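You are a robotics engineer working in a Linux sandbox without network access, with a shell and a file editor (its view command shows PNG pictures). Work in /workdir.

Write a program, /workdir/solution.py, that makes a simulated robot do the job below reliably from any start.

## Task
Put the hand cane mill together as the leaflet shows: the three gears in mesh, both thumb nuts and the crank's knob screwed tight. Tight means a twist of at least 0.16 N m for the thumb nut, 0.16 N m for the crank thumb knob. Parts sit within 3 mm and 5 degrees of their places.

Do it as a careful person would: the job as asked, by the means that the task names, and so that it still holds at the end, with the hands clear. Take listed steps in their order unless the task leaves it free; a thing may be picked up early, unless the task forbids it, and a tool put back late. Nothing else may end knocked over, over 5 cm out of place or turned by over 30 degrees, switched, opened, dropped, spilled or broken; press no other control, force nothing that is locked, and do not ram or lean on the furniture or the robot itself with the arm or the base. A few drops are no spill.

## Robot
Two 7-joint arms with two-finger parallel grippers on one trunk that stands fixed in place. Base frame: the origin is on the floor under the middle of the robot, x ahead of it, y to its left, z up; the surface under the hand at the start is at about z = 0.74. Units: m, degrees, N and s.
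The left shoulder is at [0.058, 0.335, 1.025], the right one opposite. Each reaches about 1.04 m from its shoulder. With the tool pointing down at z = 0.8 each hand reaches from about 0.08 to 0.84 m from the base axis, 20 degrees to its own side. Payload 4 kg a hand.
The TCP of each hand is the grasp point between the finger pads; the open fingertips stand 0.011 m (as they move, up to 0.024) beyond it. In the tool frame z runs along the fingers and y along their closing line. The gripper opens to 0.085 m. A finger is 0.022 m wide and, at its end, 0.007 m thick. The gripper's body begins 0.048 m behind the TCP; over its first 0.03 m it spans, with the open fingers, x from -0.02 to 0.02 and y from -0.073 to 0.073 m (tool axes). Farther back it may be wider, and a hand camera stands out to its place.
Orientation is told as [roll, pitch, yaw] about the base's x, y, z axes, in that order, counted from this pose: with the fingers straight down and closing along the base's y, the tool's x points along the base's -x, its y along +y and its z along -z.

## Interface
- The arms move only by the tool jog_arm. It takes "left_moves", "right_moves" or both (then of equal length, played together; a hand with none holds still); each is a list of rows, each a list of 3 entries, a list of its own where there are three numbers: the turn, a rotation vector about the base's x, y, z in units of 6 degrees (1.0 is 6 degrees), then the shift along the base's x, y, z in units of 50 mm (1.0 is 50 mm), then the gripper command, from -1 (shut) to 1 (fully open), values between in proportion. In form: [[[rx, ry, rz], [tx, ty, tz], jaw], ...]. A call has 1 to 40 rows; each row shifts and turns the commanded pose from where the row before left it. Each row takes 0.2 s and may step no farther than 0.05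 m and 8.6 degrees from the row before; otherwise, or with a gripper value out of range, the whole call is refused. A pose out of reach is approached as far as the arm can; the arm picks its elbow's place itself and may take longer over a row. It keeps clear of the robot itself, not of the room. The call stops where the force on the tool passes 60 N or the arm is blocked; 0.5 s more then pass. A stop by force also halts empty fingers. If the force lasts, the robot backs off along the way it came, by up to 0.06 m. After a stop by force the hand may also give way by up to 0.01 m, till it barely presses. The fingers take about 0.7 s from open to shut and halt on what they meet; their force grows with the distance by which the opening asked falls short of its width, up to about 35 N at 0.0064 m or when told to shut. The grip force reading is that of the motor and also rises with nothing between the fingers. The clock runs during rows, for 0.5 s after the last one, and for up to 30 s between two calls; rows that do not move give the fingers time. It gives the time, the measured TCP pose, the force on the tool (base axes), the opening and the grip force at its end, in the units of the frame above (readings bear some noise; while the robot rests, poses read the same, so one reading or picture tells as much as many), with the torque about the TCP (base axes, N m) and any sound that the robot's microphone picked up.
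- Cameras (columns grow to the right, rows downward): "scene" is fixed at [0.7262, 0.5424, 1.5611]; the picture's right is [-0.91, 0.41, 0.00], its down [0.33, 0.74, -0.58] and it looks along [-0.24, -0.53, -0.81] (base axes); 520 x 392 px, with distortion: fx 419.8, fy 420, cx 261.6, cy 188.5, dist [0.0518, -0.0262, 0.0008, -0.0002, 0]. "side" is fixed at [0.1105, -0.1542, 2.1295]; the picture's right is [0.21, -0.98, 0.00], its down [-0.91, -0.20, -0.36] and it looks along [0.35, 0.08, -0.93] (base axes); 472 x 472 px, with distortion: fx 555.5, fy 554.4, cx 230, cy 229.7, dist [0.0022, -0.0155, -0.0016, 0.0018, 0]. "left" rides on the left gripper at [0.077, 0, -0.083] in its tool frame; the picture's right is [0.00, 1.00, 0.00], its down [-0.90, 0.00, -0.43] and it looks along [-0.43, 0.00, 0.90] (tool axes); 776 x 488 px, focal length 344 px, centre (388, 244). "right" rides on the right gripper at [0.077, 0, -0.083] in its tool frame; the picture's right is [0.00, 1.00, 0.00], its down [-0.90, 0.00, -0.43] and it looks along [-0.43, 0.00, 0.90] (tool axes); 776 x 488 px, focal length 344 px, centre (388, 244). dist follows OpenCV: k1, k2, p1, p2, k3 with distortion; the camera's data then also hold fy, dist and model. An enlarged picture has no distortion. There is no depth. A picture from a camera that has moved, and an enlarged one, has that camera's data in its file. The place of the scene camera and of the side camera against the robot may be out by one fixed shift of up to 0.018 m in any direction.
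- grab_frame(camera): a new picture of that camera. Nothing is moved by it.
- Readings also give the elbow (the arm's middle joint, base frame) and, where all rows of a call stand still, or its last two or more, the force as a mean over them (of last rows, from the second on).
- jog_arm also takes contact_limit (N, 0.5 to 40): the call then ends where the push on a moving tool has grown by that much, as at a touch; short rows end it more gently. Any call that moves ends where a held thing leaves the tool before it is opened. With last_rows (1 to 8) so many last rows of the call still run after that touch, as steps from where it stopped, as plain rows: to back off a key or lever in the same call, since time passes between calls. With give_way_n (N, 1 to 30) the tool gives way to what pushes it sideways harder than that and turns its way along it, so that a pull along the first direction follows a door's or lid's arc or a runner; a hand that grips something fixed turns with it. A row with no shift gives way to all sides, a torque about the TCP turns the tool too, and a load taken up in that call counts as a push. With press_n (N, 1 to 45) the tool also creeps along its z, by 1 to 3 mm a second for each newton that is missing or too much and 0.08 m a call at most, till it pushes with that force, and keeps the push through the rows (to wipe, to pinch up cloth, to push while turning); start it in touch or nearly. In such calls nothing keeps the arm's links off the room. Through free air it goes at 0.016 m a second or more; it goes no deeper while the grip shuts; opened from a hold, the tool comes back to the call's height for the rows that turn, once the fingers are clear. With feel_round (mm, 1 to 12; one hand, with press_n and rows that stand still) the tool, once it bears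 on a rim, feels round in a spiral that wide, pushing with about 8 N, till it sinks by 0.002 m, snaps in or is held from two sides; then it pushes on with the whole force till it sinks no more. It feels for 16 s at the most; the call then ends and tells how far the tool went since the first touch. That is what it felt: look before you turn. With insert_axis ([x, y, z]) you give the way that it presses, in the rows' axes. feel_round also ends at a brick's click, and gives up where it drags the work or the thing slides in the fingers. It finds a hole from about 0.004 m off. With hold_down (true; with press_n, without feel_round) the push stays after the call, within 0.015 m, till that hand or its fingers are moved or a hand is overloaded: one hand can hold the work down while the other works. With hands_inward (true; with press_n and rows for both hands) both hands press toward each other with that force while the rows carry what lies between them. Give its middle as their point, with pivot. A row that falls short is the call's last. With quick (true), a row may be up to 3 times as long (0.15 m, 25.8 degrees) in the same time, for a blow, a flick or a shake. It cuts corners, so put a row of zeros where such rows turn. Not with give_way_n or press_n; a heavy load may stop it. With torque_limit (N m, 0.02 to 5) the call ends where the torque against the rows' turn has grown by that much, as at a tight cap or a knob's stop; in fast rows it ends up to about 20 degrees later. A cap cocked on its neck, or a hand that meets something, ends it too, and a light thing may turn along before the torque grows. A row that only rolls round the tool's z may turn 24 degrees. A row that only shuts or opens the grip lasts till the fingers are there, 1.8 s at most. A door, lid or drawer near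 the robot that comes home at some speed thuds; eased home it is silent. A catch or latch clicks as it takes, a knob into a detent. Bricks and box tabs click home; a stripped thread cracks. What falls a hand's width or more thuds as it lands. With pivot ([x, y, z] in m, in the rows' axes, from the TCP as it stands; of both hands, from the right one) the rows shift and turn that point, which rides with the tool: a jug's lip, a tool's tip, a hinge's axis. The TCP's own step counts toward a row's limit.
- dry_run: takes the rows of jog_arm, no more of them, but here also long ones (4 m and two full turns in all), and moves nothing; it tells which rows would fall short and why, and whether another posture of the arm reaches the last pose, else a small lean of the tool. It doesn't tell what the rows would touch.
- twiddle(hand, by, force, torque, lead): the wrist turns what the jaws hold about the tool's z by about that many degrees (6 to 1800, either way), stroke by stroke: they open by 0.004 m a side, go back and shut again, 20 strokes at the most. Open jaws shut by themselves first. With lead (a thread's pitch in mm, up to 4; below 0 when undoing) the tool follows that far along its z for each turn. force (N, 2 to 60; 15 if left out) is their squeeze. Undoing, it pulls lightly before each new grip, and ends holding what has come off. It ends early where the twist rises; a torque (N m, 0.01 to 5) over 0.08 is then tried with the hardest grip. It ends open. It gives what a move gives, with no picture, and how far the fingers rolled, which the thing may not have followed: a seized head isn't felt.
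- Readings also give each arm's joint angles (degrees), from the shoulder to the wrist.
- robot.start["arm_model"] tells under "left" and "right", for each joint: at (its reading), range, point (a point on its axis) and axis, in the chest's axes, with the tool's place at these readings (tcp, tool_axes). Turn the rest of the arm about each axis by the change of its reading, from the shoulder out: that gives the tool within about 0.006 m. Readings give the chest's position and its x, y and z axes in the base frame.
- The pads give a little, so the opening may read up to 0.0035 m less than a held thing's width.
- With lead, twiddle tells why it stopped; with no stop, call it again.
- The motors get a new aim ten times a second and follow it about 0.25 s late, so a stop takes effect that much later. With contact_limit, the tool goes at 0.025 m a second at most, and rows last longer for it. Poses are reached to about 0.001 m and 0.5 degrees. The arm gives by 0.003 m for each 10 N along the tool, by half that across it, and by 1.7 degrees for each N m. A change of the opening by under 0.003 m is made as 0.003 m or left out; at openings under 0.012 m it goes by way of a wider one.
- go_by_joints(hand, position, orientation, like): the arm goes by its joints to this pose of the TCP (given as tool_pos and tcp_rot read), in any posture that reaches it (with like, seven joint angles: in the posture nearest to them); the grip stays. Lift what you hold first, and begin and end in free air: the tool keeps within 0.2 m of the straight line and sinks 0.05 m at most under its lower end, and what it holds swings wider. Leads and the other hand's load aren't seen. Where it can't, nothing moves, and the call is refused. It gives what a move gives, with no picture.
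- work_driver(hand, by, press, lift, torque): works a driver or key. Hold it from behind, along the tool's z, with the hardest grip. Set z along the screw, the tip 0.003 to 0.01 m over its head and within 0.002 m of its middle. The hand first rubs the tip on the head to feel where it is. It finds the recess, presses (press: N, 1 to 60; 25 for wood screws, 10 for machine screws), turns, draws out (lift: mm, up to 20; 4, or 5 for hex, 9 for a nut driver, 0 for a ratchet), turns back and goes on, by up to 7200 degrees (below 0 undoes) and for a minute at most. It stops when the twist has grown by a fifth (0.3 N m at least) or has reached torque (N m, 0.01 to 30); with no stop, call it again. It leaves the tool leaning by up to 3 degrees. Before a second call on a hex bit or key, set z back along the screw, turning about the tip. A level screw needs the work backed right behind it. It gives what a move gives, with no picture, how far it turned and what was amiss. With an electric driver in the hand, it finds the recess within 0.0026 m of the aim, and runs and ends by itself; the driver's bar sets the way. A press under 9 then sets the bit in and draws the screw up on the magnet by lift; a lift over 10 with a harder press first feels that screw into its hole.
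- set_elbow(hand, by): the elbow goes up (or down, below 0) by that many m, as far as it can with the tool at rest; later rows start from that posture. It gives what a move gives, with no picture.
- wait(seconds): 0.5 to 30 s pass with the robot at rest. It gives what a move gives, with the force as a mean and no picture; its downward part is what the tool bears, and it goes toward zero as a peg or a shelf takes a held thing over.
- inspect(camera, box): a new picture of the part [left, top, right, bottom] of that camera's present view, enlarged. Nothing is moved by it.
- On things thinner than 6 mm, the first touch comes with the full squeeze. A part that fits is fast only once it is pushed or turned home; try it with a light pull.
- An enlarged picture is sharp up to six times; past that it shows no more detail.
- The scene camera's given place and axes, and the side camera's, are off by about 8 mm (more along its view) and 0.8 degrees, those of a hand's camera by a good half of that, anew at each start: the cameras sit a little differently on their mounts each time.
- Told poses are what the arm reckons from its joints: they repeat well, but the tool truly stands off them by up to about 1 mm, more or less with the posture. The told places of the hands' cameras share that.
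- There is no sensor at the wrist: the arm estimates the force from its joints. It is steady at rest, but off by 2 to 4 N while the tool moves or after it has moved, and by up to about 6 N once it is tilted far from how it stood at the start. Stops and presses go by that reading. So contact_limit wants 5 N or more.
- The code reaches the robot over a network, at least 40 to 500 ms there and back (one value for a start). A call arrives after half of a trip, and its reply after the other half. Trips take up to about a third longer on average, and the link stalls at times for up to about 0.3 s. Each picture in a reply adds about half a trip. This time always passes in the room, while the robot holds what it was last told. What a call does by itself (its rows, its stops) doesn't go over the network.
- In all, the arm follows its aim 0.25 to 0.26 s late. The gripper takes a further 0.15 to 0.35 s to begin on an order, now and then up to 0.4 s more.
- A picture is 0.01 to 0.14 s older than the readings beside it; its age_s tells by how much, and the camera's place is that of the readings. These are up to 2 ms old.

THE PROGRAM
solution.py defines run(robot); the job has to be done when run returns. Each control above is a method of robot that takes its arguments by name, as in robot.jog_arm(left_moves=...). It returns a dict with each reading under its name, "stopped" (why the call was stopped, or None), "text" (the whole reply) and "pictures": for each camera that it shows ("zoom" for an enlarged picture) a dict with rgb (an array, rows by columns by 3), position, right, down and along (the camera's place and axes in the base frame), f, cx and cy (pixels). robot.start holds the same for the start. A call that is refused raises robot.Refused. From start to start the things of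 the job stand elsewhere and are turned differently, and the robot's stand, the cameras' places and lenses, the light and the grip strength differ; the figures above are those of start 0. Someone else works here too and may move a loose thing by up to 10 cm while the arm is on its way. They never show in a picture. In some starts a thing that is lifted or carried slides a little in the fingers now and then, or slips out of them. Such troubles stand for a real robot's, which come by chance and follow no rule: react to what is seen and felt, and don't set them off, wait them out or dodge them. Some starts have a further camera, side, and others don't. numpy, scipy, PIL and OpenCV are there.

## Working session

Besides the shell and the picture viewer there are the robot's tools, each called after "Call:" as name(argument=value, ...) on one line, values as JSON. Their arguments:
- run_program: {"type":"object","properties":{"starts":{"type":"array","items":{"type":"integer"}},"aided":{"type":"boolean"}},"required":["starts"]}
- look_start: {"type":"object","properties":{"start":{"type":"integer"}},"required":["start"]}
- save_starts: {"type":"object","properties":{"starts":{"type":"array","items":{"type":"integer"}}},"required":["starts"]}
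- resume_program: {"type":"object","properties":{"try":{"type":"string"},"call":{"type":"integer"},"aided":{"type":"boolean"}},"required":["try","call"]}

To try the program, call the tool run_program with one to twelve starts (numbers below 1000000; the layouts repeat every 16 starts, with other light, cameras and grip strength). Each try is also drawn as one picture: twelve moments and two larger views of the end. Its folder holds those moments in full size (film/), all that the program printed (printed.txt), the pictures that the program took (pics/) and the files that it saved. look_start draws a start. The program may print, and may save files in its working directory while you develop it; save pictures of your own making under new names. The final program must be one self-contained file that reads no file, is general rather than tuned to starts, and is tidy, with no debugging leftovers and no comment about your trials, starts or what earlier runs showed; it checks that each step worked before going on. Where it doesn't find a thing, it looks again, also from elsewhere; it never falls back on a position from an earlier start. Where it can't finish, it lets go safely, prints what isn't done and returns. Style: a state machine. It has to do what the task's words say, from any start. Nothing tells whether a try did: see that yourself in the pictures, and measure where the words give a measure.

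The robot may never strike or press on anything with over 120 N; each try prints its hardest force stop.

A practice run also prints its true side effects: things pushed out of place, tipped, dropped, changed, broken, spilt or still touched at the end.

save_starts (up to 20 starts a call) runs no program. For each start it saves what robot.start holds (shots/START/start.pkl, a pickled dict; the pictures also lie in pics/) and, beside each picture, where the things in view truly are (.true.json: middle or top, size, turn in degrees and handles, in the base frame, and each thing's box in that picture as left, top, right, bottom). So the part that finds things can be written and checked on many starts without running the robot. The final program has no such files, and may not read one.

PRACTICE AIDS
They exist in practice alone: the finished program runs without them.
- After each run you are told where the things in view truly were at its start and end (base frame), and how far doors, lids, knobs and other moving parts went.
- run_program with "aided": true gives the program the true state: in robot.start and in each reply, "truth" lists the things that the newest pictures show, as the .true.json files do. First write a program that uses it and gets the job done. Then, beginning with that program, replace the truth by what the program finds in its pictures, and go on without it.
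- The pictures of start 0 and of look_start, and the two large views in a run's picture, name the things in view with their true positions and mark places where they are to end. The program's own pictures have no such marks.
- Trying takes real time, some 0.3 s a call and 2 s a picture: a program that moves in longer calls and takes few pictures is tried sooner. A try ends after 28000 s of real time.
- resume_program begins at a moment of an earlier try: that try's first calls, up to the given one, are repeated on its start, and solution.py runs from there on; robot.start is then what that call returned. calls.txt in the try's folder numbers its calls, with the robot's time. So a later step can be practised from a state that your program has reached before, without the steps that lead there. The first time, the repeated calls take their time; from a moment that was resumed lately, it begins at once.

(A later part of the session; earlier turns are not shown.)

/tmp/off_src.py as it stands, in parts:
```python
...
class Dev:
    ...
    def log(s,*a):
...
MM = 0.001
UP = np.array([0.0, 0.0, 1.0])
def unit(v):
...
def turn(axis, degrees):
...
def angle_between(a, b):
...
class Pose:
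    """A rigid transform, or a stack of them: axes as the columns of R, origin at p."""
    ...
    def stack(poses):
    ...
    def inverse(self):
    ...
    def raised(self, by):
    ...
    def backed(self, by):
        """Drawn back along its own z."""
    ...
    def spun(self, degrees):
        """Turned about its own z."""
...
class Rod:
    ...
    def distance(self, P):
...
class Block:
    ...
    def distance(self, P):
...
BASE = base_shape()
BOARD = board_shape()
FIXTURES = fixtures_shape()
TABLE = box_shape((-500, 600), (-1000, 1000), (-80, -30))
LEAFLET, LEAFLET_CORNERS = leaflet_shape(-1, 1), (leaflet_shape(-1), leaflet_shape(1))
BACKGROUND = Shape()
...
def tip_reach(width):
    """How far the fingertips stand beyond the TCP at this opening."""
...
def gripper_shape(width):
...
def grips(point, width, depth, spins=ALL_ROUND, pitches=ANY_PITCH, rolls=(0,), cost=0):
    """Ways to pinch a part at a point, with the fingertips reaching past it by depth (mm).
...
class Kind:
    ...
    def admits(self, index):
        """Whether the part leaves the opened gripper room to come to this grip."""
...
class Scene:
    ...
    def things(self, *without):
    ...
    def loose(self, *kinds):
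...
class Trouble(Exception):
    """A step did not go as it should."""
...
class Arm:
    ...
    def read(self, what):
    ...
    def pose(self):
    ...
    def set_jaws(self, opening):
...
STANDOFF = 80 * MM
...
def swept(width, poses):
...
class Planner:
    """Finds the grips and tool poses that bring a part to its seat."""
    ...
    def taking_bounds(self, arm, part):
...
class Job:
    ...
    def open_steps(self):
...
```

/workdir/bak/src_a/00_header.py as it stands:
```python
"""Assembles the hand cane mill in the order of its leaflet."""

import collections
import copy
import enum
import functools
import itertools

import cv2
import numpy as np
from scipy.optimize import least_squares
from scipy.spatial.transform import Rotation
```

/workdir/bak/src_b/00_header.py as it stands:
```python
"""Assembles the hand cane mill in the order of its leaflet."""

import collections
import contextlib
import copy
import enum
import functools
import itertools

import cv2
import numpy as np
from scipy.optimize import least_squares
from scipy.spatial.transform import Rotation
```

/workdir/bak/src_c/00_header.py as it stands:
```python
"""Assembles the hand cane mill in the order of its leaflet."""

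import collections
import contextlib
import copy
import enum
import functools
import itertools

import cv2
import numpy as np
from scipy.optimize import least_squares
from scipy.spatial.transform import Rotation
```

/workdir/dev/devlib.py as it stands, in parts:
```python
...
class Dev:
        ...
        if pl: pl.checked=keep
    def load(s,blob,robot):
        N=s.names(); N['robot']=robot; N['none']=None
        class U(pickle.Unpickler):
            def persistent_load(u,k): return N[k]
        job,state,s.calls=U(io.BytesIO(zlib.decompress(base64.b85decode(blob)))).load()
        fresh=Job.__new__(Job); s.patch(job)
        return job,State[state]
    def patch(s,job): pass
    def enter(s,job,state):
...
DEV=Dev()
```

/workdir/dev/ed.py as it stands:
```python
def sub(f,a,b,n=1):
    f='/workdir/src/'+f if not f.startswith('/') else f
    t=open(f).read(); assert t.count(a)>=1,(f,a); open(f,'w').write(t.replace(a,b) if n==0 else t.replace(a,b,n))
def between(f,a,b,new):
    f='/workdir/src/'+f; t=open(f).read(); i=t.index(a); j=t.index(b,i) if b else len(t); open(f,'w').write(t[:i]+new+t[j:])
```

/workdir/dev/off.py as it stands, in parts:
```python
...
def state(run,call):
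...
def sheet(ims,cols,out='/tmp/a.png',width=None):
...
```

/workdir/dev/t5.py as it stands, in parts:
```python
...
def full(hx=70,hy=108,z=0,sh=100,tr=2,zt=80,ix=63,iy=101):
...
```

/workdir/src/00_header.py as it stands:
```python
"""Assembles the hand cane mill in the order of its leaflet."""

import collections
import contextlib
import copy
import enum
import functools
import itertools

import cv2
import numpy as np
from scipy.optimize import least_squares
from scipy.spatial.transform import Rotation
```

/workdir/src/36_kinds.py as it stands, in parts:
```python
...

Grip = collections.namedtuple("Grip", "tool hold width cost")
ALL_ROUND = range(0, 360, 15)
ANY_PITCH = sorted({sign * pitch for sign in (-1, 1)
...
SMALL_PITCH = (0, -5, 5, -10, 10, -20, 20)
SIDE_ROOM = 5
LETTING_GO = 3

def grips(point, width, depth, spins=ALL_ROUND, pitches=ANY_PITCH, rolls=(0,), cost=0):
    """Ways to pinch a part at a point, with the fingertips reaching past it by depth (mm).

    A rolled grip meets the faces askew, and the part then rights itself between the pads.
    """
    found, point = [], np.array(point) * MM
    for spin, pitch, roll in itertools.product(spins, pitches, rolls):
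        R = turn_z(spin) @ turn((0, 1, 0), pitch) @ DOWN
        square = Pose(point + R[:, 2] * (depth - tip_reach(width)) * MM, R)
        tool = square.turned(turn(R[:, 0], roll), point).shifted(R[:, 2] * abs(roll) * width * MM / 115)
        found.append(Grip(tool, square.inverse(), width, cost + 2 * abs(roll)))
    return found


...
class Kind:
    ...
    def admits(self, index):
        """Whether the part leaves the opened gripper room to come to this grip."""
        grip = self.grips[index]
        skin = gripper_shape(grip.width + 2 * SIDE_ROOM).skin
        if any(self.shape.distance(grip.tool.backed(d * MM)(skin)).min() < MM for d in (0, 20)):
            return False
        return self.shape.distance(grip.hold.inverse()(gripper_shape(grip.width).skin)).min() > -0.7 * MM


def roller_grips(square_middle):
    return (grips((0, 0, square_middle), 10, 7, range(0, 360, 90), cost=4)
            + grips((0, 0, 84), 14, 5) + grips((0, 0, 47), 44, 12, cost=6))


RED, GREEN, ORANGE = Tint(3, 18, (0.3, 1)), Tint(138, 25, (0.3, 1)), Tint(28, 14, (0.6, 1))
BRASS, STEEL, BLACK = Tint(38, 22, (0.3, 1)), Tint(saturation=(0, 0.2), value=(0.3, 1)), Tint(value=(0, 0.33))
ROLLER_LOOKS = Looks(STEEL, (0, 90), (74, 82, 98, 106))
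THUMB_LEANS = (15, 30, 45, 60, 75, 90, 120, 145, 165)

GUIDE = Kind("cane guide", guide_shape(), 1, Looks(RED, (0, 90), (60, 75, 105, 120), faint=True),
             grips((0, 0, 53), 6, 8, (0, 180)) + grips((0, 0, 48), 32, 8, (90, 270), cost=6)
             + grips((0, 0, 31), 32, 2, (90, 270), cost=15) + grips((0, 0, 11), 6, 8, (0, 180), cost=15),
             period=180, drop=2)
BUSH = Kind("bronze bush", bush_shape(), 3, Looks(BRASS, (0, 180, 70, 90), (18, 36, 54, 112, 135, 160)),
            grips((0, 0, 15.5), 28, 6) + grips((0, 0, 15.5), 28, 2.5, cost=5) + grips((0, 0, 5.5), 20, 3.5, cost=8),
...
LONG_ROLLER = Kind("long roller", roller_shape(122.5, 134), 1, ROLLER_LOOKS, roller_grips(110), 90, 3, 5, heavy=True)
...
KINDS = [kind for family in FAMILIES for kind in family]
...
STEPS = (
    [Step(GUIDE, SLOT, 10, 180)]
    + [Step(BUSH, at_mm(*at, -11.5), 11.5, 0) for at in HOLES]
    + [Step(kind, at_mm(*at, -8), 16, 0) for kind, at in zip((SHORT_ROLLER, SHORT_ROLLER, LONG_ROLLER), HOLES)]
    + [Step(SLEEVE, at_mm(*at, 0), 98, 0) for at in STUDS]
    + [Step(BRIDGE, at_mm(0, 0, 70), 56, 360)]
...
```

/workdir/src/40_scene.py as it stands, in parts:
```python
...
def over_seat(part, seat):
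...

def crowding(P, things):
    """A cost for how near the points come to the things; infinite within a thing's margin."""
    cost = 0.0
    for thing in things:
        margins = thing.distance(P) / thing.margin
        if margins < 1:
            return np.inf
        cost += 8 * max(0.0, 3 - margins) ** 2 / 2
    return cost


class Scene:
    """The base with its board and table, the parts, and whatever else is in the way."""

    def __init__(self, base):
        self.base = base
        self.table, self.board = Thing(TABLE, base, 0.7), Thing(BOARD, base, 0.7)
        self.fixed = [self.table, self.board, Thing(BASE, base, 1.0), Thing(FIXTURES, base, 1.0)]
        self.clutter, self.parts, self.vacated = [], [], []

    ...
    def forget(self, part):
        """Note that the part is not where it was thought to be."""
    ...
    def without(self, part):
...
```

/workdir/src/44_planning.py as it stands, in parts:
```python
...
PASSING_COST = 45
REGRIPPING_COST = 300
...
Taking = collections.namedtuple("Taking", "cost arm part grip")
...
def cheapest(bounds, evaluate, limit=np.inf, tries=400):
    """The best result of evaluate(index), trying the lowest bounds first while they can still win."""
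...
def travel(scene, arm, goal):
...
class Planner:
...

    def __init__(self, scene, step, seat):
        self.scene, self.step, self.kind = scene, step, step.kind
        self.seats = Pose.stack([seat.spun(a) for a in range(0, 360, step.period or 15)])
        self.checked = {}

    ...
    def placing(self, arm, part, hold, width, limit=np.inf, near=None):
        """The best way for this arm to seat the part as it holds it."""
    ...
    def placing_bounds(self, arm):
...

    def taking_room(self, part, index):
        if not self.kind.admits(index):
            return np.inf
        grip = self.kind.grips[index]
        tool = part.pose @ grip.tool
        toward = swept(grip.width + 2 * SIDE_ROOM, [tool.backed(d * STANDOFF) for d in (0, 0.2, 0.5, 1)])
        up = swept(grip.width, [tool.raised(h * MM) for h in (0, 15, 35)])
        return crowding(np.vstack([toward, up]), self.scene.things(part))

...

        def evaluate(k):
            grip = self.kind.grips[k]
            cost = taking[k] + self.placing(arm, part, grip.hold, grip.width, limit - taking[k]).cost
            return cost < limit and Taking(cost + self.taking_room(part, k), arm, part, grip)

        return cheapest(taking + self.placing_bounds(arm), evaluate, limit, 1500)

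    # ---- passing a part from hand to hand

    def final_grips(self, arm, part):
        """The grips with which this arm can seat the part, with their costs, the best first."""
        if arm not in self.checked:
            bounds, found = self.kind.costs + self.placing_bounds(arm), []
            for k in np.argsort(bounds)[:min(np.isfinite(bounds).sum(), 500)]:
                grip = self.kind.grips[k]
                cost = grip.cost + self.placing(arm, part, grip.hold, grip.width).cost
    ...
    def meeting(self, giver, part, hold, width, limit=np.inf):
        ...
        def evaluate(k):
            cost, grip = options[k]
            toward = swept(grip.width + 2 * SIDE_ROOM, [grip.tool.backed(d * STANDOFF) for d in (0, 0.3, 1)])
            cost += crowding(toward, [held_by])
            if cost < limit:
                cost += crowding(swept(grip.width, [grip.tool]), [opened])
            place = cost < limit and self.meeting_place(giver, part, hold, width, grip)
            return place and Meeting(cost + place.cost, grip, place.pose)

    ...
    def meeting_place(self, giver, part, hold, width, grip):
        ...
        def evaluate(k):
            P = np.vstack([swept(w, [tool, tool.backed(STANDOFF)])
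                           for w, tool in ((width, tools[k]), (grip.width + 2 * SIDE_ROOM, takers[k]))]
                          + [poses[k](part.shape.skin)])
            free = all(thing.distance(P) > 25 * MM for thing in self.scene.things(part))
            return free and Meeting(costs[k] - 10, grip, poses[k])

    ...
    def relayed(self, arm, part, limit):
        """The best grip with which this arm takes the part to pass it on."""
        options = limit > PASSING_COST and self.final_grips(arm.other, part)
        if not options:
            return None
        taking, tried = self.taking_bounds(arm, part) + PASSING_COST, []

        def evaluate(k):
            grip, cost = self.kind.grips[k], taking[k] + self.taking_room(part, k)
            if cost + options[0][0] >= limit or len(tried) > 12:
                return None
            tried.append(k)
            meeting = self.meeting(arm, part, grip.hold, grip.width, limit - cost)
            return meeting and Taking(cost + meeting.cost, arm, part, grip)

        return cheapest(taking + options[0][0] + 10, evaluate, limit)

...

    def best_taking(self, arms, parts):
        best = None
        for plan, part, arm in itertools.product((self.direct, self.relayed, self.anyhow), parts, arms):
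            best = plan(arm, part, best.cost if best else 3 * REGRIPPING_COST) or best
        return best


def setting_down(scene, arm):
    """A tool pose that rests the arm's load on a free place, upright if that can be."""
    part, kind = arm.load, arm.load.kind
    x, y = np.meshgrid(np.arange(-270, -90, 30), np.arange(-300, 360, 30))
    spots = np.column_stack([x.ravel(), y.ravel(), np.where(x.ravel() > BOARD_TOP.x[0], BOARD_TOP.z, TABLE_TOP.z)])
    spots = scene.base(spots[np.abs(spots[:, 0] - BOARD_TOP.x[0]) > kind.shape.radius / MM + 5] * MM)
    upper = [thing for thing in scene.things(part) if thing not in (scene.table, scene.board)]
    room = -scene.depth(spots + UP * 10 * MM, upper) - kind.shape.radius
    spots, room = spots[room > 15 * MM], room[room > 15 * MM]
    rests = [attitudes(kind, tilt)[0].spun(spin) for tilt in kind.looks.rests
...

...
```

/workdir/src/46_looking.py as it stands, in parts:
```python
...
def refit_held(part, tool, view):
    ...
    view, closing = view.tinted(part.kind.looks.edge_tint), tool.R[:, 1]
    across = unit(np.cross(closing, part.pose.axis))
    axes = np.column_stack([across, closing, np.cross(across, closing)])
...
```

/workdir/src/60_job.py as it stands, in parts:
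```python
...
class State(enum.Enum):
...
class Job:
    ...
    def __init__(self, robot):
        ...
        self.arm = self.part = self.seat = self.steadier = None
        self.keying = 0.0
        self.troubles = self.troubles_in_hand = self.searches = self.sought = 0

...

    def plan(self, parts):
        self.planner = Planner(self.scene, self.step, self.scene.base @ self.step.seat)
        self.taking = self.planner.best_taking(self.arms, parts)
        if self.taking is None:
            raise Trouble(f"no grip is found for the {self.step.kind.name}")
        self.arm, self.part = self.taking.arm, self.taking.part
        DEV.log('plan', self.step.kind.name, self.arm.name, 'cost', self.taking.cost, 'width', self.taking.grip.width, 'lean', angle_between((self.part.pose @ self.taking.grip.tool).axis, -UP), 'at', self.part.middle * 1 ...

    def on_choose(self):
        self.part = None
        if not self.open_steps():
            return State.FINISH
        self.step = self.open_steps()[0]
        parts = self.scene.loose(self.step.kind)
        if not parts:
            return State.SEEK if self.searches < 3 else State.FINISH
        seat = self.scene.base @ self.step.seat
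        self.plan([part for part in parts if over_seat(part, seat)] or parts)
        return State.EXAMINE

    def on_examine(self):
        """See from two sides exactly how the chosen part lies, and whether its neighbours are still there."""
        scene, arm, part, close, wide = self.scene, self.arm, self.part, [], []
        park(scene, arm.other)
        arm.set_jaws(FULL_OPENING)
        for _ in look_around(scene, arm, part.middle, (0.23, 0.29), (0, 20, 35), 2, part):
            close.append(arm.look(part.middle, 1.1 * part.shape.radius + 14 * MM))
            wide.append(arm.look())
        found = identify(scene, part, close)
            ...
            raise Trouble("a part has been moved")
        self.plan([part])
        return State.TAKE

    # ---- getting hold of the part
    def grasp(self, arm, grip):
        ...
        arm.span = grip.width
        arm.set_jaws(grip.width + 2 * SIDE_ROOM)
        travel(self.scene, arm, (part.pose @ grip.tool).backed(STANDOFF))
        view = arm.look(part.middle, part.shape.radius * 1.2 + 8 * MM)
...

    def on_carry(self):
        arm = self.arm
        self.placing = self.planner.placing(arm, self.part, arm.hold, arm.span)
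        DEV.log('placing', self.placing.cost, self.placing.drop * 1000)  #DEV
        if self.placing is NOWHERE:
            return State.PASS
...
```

```bash
cd /workdir/dev; cat > t40.py <<'EOF'
from off import *
import re,collections
ims=[]
def name(sc,t): return t.kind.name if isinstance(t,Part) else {id(TABLE):'table',id(BOARD):'board',id(BASE):'base',id(FIXTURES):'fixt',id(LEAFLET):'leaflet',id(BACKGROUND):'backgr'}.get(id(t.shape),'cloth')
def plan_view(sc,part):
    im=np.full((420,420,3),255,np.uint8); c=part.middle
    for t in sc.things(sc.table):
        P=t.pose(t.shape.skin) if t is not sc.board else t.pose(t.shape.points)
        P=P[P[:,2]<0.9]
        for p in P[::1+len(P)//4000]:
            u=(210-(p[1]-c[1])*1400,210-(p[0]-c[0])*1400); h=np.clip((p[2]-.74)/.12,0,1)
            cv2.circle(im,(int(u[0]),int(u[1])),1,(255,0,0) if t is part else (int(200*(1-h)),int(200*(1-h)),255),-1)
    return im
for run in sys.argv[1:]:
    L=open(f'/workdir/runs/{run}/log.txt').read(); n=int(re.search(r'(?m)^(\d+) \d+s TROUBLE no grip',L).group(1))
    job=state(run,n); sc=job.scene; step=job.open_steps()[0]
    for part in sc.loose(step.kind):
        print(run,n,part.kind.name,part.middle*1000,'axis',part.pose.axis); pl=Planner(sc,step,sc.base@step.seat)
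        for a in job.arms:
            b=pl.taking_bounds(a,part); C=collections.Counter(); best=[]
            for k in np.flatnonzero(np.isfinite(b)):
                if not part.kind.admits(int(k)): continue
                g=part.kind.grips[k]; tool=part.pose@g.tool
                P=np.vstack([swept(g.width+10,[tool.backed(d*STANDOFF) for d in (0,.2,.5,1)]),swept(g.width,[tool.raised(h*MM) for h in (0,15,35)])])
                bl=[(name(sc,t),round(t.distance(P)*1000,1)) for t in sc.things(part) if t.distance(P)<t.margin]
                C[tuple(x for x,_ in bl)]+=1; best.append((min([d for _,d in bl],default=99),g.width,round(b[k]),bl))
            print('  ',a.name,np.isfinite(b).sum(),C.most_common(4),sorted(best,reverse=True)[:2])
        ims.append(plan_view(sc,part))
sheet(ims,4)
EOF
python3 t40.py 019_start67 019_start74 019_start77 019_start76 2>&1 | sed 's/np.float64//g' | cut -c1-330
```

```text
019_start67 259 short roller [678.957 130.477 769.063] axis [-0.414  0.91  -0.001]
   left 154 [(('table', 'board', 'fixt', 'spacer sleeve'), 17), (('fixt', 'spacer sleeve'), 14), (('board', 'fixt', 'spacer sleeve'), 12), (('table', 'board', 'fixt'), 6)] [((-0.6), 44, 17, [('board', (-0.6))]), ((-2.9), 44, 35, [('board', (-2.9)), ('fixt', (0.0))])]
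   right 58 [(('board', 'fixt'), 9), (('table', 'board', 'spacer sleeve'), 4), (('table', 'board', 'base', 'fixt', 'cane guide'), 3), (('table', 'board', 'fixt'), 2)] [((-0.6), 44, 26, [('board', (-0.6))]), ((-0.6), 44, 19, [('board', (-0.6))])]
019_start74 355 short roller [805.609 216.488 768.684] axis [ 0.371  0.929 -0.003]
   left 85 [(('table', 'board', 'fixt', 'long roller'), 13), (('board', 'fixt', 'spacer sleeve'), 9), (('fixt', 'spacer sleeve'), 8), (('board', 'fixt'), 4)] [((-7.8), 44, 20, [('board', (-0.6)), ('fixt', (-7.8)), ('spacer sleeve', (2.9))]), ((-7.8), 44, 19, [('board', (-0.6)), ('fixt', (-7.8)), ('spacer sleeve', (2.9))])]
   right 19 [(('fixt', 'spacer sleeve'), 4), (('table', 'board', 'fixt', 'spacer sleeve'), 3), (('table', 'board', 'fixt', 'spacer sleeve', 'long roller'), 1), (('table', 'board', 'fixt', 'long roller'), 1)] [((-8.2), 44, 84, [('fixt', (-8.2)), ('spacer sleeve', (-7.1))]), ((-8.2), 44, 66, [('fixt', (-8.2)), ('spacer sleeve', (-
019_start77 315 short roller [831.583 -46.869 760.908] axis [ 0.37  -0.929 -0.001]
   left 35 [(('leaflet',), 3), (('table', 'board', 'base', 'cane guide'), 3), (('leaflet', 'spacer sleeve', 'long roller'), 2), (('table', 'leaflet'), 2)] [((1.0), 44, 47, [('leaflet', (1.0))]), ((1.0), 44, 36, [('leaflet', (1.0))])]
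   right 48 [(('table', 'leaflet'), 6), (('table', 'board'), 6), (('table', 'board', 'leaflet'), 3), (('table', 'board', 'fixt'), 3)] [((-1.0), 44, 21, [('table', (-1.0)), ('leaflet', (3.0))]), ((-1.0), 44, 21, [('table', (-1.0)), ('leaflet', (3.0))])]
019_start76 116 cane guide [623.579  16.546 751.587] axis [-1.     0.003  0.001]
   left 21 [(('board',), 9), (('table', 'board'), 6), (('table', 'board', 'bronze bush'), 5), (('board', 'bronze bush'), 1)] [((0.1), 32, 39, [('board', (0.1))]), ((0.1), 32, 18, [('board', (0.1))])]
   right 20 [(('board',), 9), (('table', 'board', 'bronze bush'), 5), (('table', 'board'), 5), (('board', 'bronze bush'), 1)] [((0.1), 32, 40, [('board', (0.1))]), ((0.1), 32, 18, [('board', (0.1))])]
```

View /tmp/a.png

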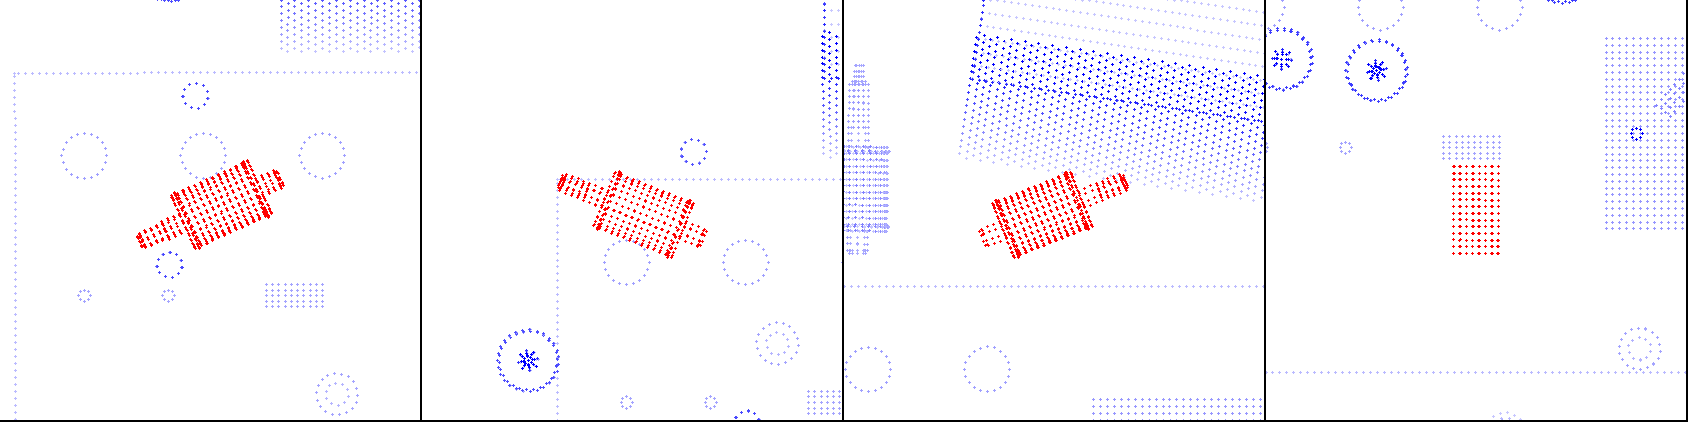

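```bash
cd /workdir/dev; cat > /tmp/e5.py <<'EOF'
import sys; sys.path.insert(0,'/workdir/dev')
from ed import *
sub('36_kinds.py','''Grip = collections.namedtuple("Grip", "tool hold width cost")
''','''Grip = collections.namedtuple("Grip", "tool hold width cost opening")
''')
sub('36_kinds.py','''SIDE_ROOM = 5
''','''SIDEWAYS = (-105, -90, -75, -60, 60, 75, 90, 105)
SIDE_ROOM, LEAST_SIDE_ROOM = 5, 2.5
''')
sub('36_kinds.py','found.append(Grip(tool, square.inverse(), width, cost + 2 * abs(roll)))','found.append(Grip(tool, square.inverse(), width, cost + 2 * abs(roll), width + 2 * SIDE_ROOM))')
sub('36_kinds.py','skin = gripper_shape(grip.width + 2 * SIDE_ROOM).skin','skin = gripper_shape(grip.opening).skin')
sub('36_kinds.py','''            + grips((0, 0, 84), 14, 5) + grips((0, 0, 47), 44, 12, cost=6))''','''            + grips((0, 0, 84), 14, 5) + grips((0, 0, 47), 44, 12, cost=6)
            + [grip for z, depth, cost in ((47, 7, 10), (47, 4, 20), (34, 8, 16), (60, 8, 16), (34, 4, 30), (60, 4, 30))
               for grip in grips((0, 0, z), 44, depth, range(0, 360, 10), SIDEWAYS, cost=cost)])''')
sub('36_kinds.py','''             + grips((0, 0, 31), 32, 2, (90, 270), cost=15) + grips((0, 0, 11), 6, 8, (0, 180), cost=15),''','''             + grips((0, 0, 11), 6, 8, (0, 180), cost=15)
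             + [grip for z in (31, 14, 48) for depth in (2, 0.7)
                for grip in grips((0, 0, z), 32, depth, (90, 270), cost=21 - 3 * depth + 0.2 * abs(z - 31))],''')
between('40_scene.py','def crowding','class Scene','''def crowding(P, things, least=1.0):
    """A cost for how near the points come to the things; infinite within that share of a thing's margin."""
    cost = 0.0
    for thing in things:
        margins = thing.distance(P) / thing.margin
        if margins < least:
            return np.inf
        cost += 4 * max(0.0, 3 - margins) ** 2 + 200 * max(0.0, 1 - margins)
    return cost


''')
between('44_planning.py','    def taking_room','    # ---- passing a part','''    def taking(self, arm, part, index, cost):
        """The grip with its crowding added to the cost, the jaws opened less where room is short."""
        if not self.kind.admits(index):
            return Taking(np.inf, arm, part, None)
        grip, things, options = self.kind.grips[index], self.scene.things(part), []
        tool = part.pose @ grip.tool
        up = swept(grip.width, [tool.raised(h * MM) for h in (0, 15, 35)])
        for room, penalty in ((SIDE_ROOM, 0), (LEAST_SIDE_ROOM, 25)):
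            if not options or options[0].cost > cost + penalty:
                grip = grip._replace(opening=int(grip.width + 2 * room))
                toward = swept(grip.opening, [tool.backed(d * STANDOFF) for d in (0, 0.2, 0.5, 1)])
                options.append(Taking(cost + penalty + crowding(np.vstack([toward, up]), things, 0.2), arm, part, grip))
        return min(options, key=lambda option: option.cost)

    def direct(self, arm, part, limit):
        """The best grip with which this arm both takes and seats the part."""
        bounds = self.taking_bounds(arm, part)

        def evaluate(k):
            grip = self.kind.grips[k]
            cost = bounds[k] + self.placing(arm, part, grip.hold, grip.width, limit - bounds[k]).cost
            return cost < limit and self.taking(arm, part, k, cost)

        return cheapest(bounds + self.placing_bounds(arm), evaluate, limit, 1500)

''')
between('44_planning.py','        taking, tried = self.taking_bounds(arm, part) + PASSING_COST, []','    def best_taking','''        bounds = self.taking_bounds(arm, part) + PASSING_COST
        takings = [self.taking(arm, part, int(k), bounds[k]) for k in np.argsort(bounds)[:300]
                   if bounds[k] + options[0][0] < limit]

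        def evaluate(k):
            cost, _, _, grip = takings[k]
            meeting = self.meeting(arm, part, grip.hold, grip.width, limit - cost)
            return meeting and Taking(cost + meeting.cost, arm, part, grip)

        return cheapest([taking.cost + options[0][0] + 10 for taking in takings], evaluate, limit, 14)

    def anyhow(self, arm, part, limit):
        """The best grip with which this arm takes the part to set it down in a better place."""
        bounds = self.taking_bounds(arm, part) + REGRIPPING_COST
        return cheapest(bounds, lambda k: self.taking(arm, part, k, bounds[k]), limit)

''')
sub('44_planning.py','swept(grip.width + 2 * SIDE_ROOM, [grip.tool.backed','swept(grip.opening, [grip.tool.backed')
sub('44_planning.py','(grip.width + 2 * SIDE_ROOM, takers[k])','(grip.opening, takers[k])')
sub('44_planning.py','''def setting_down(scene''','''def in_the_way(scene, arms, step, part):
    """The loose part that keeps the hands from this one, if there is one."""
    def distance(other):
        return np.linalg.norm(other.middle - part.middle)

    for other in sorted(scene.without(part).loose(*KINDS), key=distance)[:4]:
        planner = Planner(scene.without(other), step)
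        if any(planner.anyhow(arm, part, 2 * REGRIPPING_COST) for arm in arms):
            return other
    return None


def setting_down(scene''')
sub('44_planning.py','''    def __init__(self, scene, step, seat):
        self.scene, self.step, self.kind = scene, step, step.kind
        self.seats = Pose.stack([seat.spun(a) for''','''    def __init__(self, scene, step):
        self.scene, self.step, self.kind = scene, step, step.kind
        self.seats = Pose.stack([(scene.base @ step.seat).spun(a) for''')
sub('60_job.py','arm.set_jaws(grip.width + 2 * SIDE_ROOM)\n        travel(self.scene, arm, (part.pose','arm.set_jaws(grip.opening)\n        travel(self.scene, arm, (part.pose')
between('60_job.py','    def plan(self, parts):','    def on_examine','''    def plan(self, parts):
        """Choose one of the parts, an arm and a grip, and tell whether that can be done."""
        self.planner = Planner(self.scene, self.step)
        self.taking = self.planner.best_taking(self.arms, parts)
        if self.taking:
            self.arm, self.part = self.taking.arm, self.taking.part
            DEV.log('plan', self.step.kind.name, self.arm.name, 'cost', self.taking.cost, 'width', self.taking.grip.width, self.taking.grip.opening, 'lean', angle_between((self.part.pose @ self.taking.grip.tool).axis, -UP), 'at', self.part.middle * 1000, 'tilt', self.part.pose.tilt)  #DEV
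        return bool(self.taking)

    def on_choose(self):
        """Choose the next part of the leaflet, or a part that has to be put out of its way first."""
        scene, self.part, self.clearing = self.scene, None, False
        if not self.open_steps():
            return State.FINISH
        self.step = step = self.open_steps()[0]
        parts = scene.loose(step.kind)
        if not parts:
            return State.SEEK if self.searches < 3 else State.FINISH
        if self.plan([part for part in parts if over_seat(part, scene.base @ step.seat)] or parts):
            return State.EXAMINE
        for other in filter(None, (in_the_way(scene, self.arms, step, part) for part in parts)):
            self.step, self.clearing = next(later for later in self.open_steps() if later.kind is other.kind), True
            if self.plan([other]):
                return State.EXAMINE
        scene.forget(parts[0])
        raise Trouble(f"no grip is found for the {step.kind.name}")

''')
sub('60_job.py','''        self.plan([part])
        return State.TAKE
''','''        if not self.plan([part]):
            raise Trouble(f"no grip is found for the {part.kind.name}")
        return State.TAKE
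''')
sub('60_job.py','''    def on_carry(self):
        arm = self.arm
''','''    def on_carry(self):
        arm = self.arm
        if self.clearing:
            return State.SET_DOWN
''')
sub('60_job.py','        self.keying = 0.0\n        self.troubles =','        self.keying, self.clearing = 0.0, False\n        self.troubles =')
sub('../dev/devlib.py','    def patch(s,job): pass','    def patch(s,job): job.__dict__.setdefault("clearing",False)')
sub('../dev/devlib.py','    def load(s,blob,robot):\n','    def load(s,blob,robot):\n        Grip.__new__.__defaults__=(None,)\n')
EOF
python3 /tmp/e5.py; cat > t41.py <<'EOF'
from off import *
import re,time
for run in sys.argv[1:]:
    L=open(f'/workdir/runs/{run}/log.txt').read(); n=int(re.search(r'(?m)^(\d+) \d+s TROUBLE no grip',L).group(1))
    job=state(run,n); t=time.time(); print(run,job.on_choose(),job.clearing,round(time.time()-t),'s')
    g=job.taking.grip; print('    grip at',g.tool((0,0,tip_reach(g.width)*MM))*1000,g.cost)
    if run.endswith('77'):
        job.step=STEPS[6]; print(job.plan(job.scene.loose(LONG_ROLLER)))
EOF
python3 t41.py 019_start67 019_start74 019_start77 019_start76
```

```text
259 0s plan short roller left cost 64.70 width 44 54 lean 11.28 at [678.96 130.48 769.06] tilt 90.08
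019_start67 State.EXAMINE False 15 s
    grip at [-2.394 -6.578 47.   ] 10Traceback (most recent call last):
  File "/workdir/dev/t41.py", line 5, in <module>
    job=state(run,n); t=time.time(); print(run,job.on_choose(),job.clearing,round(time.time()-t),'s')
                                               ~~~~~~~~~~~~~^^
  File "/tmp/off_src.py", line 2386, in on_choose
    raise Trouble(f"no grip is found for the {step.kind.name}")
off.Trouble: no grip is found for the short roller
```

```bash
cd /workdir/dev; cat > /tmp/e6.py <<'EOF'
import sys; sys.path.insert(0,'/workdir/dev')
from ed import *
between('36_kinds.py','def roller_grips','RED, GREEN','''def roller_grips(square_middle):
    """By the square, by the neck, across the drum, or by the drum's two end faces."""
    lengthwise = Pose((0, 0, 46 * MM), turn((1, 0, 0), 90))
    by_ends = [grip._replace(tool=lengthwise @ grip.tool, hold=grip.hold @ lengthwise.inverse())
               for grip in grips((0, 0, 0), 60, -9.5, (0, 180), range(0, 360, 10), cost=16)]
    return (grips((0, 0, square_middle), 10, 7, range(0, 360, 90), cost=4) + grips((0, 0, 84), 14, 5)
            + grips((0, 0, 47), 44, 12, cost=6) + grips((0, 0, 47), 44, 7, range(0, 360, 10), SIDEWAYS, cost=12)
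            + by_ends)


''')
sub('46_looking.py','across = unit(np.cross(closing, part.pose.axis))','across = unit(np.cross(closing, part.pose.axis + 0.1 * tool.axis))')
EOF
python3 /tmp/e6.py;  python3 t41.py 019_start67 019_start74 019_start77 019_start76
```

```text
259 0s plan short roller left cost 66.70 width 44 54 lean 11.28 at [678.96 130.48 769.06] tilt 90.08
019_start67 State.EXAMINE False 7 s
    grip at [-2.394 -6.578 47.   ] 12
355 0s plan short roller left cost 78.72 width 60 70 lean 11.05 at [805.61 216.49 768.68] tilt 90.18
019_start74 State.EXAMINE False 5 s
    grip at [-1.65   9.356 46.   ] 16
315 0s plan short roller right cost 94.21 width 60 70 lean 22.41 at [831.58 -46.87 760.91] tilt 90.07
019_start77 State.EXAMINE False 4 s
    grip at [ 0.   9.5 46. ] 16
315 0s plan long roller left cost 79.64 width 44 54 lean 29.81 at [867.62 92.89 761.49] tilt 90.19
True
116 0s plan cane guide left cost 74.93 width 32 42 lean 3.66 at [623.58 16.55 751.59] tilt 89.93
019_start76 State.EXAMINE False 2 s
    grip at [-0.  -0.7 31. ] 18.9
```

```bash
cd /workdir; for r in 71 73 74 76 65; do echo "--- $r"; grep -n -B3 -E "TROUBLE.*(shifted|not between|not where|has been)" runs/019_start$r/log.txt | grep -v -E "identify|search|==" | sed -E 's/^[0-9]+[-:]//' | cut -c1-175; done | head -48
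```

```text
--- 71
673 1295s placing 2.63 0.00
676 1303s    held same 0.34 161 [-0.19 0.19 0.18] [-0.16 0.16 0.01] moved 0.78 147 [-0.62 -0.00 -8.50] [0.28 1.53 -0.10]
676 1303s TROUBLE the thumb nut has shifted in the fingers
--
839 1741s placing 5.71 1.00
842 1746s    held same 0.24 451 [-0.05 -0.41 0.22] [-0.07 0.67 0.58] moved 0.42 450 [-2.23 -0.02 8.25] [-1.57 -7.14 0.85]
842 1746s TROUBLE the mill crank has shifted in the fingers
--
845 1750s placing 6.10 0.00
848 1752s    held same 0.41 451 [-0.23 -0.01 0.07] [-0.05 -0.11 -0.08] moved 0.72 476 [2.42 -0.10 -2.20] [1.80 8.01 0.75]
848 1752s TROUBLE the mill crank has shifted in the fingers
--- 73
444 714s examined thumb nut 0.77 [-0.07 0.01 0.43] tilt 0.08
444 714s absent brass gear [445.61 -229.14 748.68] 0.14 0.98
444 714s TROUBLE a part has been moved
--
619 1393s refit 0.78 [-0.28 0.04 -0.63] [-0.12 -0.01 -0.23]
622 1399s shut False 0.00 [30.20] [-0.17 0.05 0.50] [-1.40 -1.90 2.00]
622 1399s TROUBLE the brass gear is not between the fingers
--
635 1414s    squares brass gear [0.02 0.01 0.02]
635 1414s examined brass gear 0.02 [-4.58 5.65 10.82] tilt 84.18
635 1414s TROUBLE the brass gear is not where it was
--- 74
208 349s refit 0.93 [0.01 -0.03 0.05] [0.02 -0.09 0.43]
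211 356s shut False 0.00 [31.80] [0.24 -0.26 0.25] [0.90 1.90 0.10]
211 356s TROUBLE the bronze bush is not between the fingers
--
224 372s examined bronze bush 0.00 [-1.30 0.85 -0.30] tilt 0.00
224 372s TROUBLE the bronze bush is not where it was
--- 76
--- 65
```

```bash
cd /workdir
cp -r src bak/src_d; python3 dev/build.py
```

```text
2747 lines 127485 bytes
```

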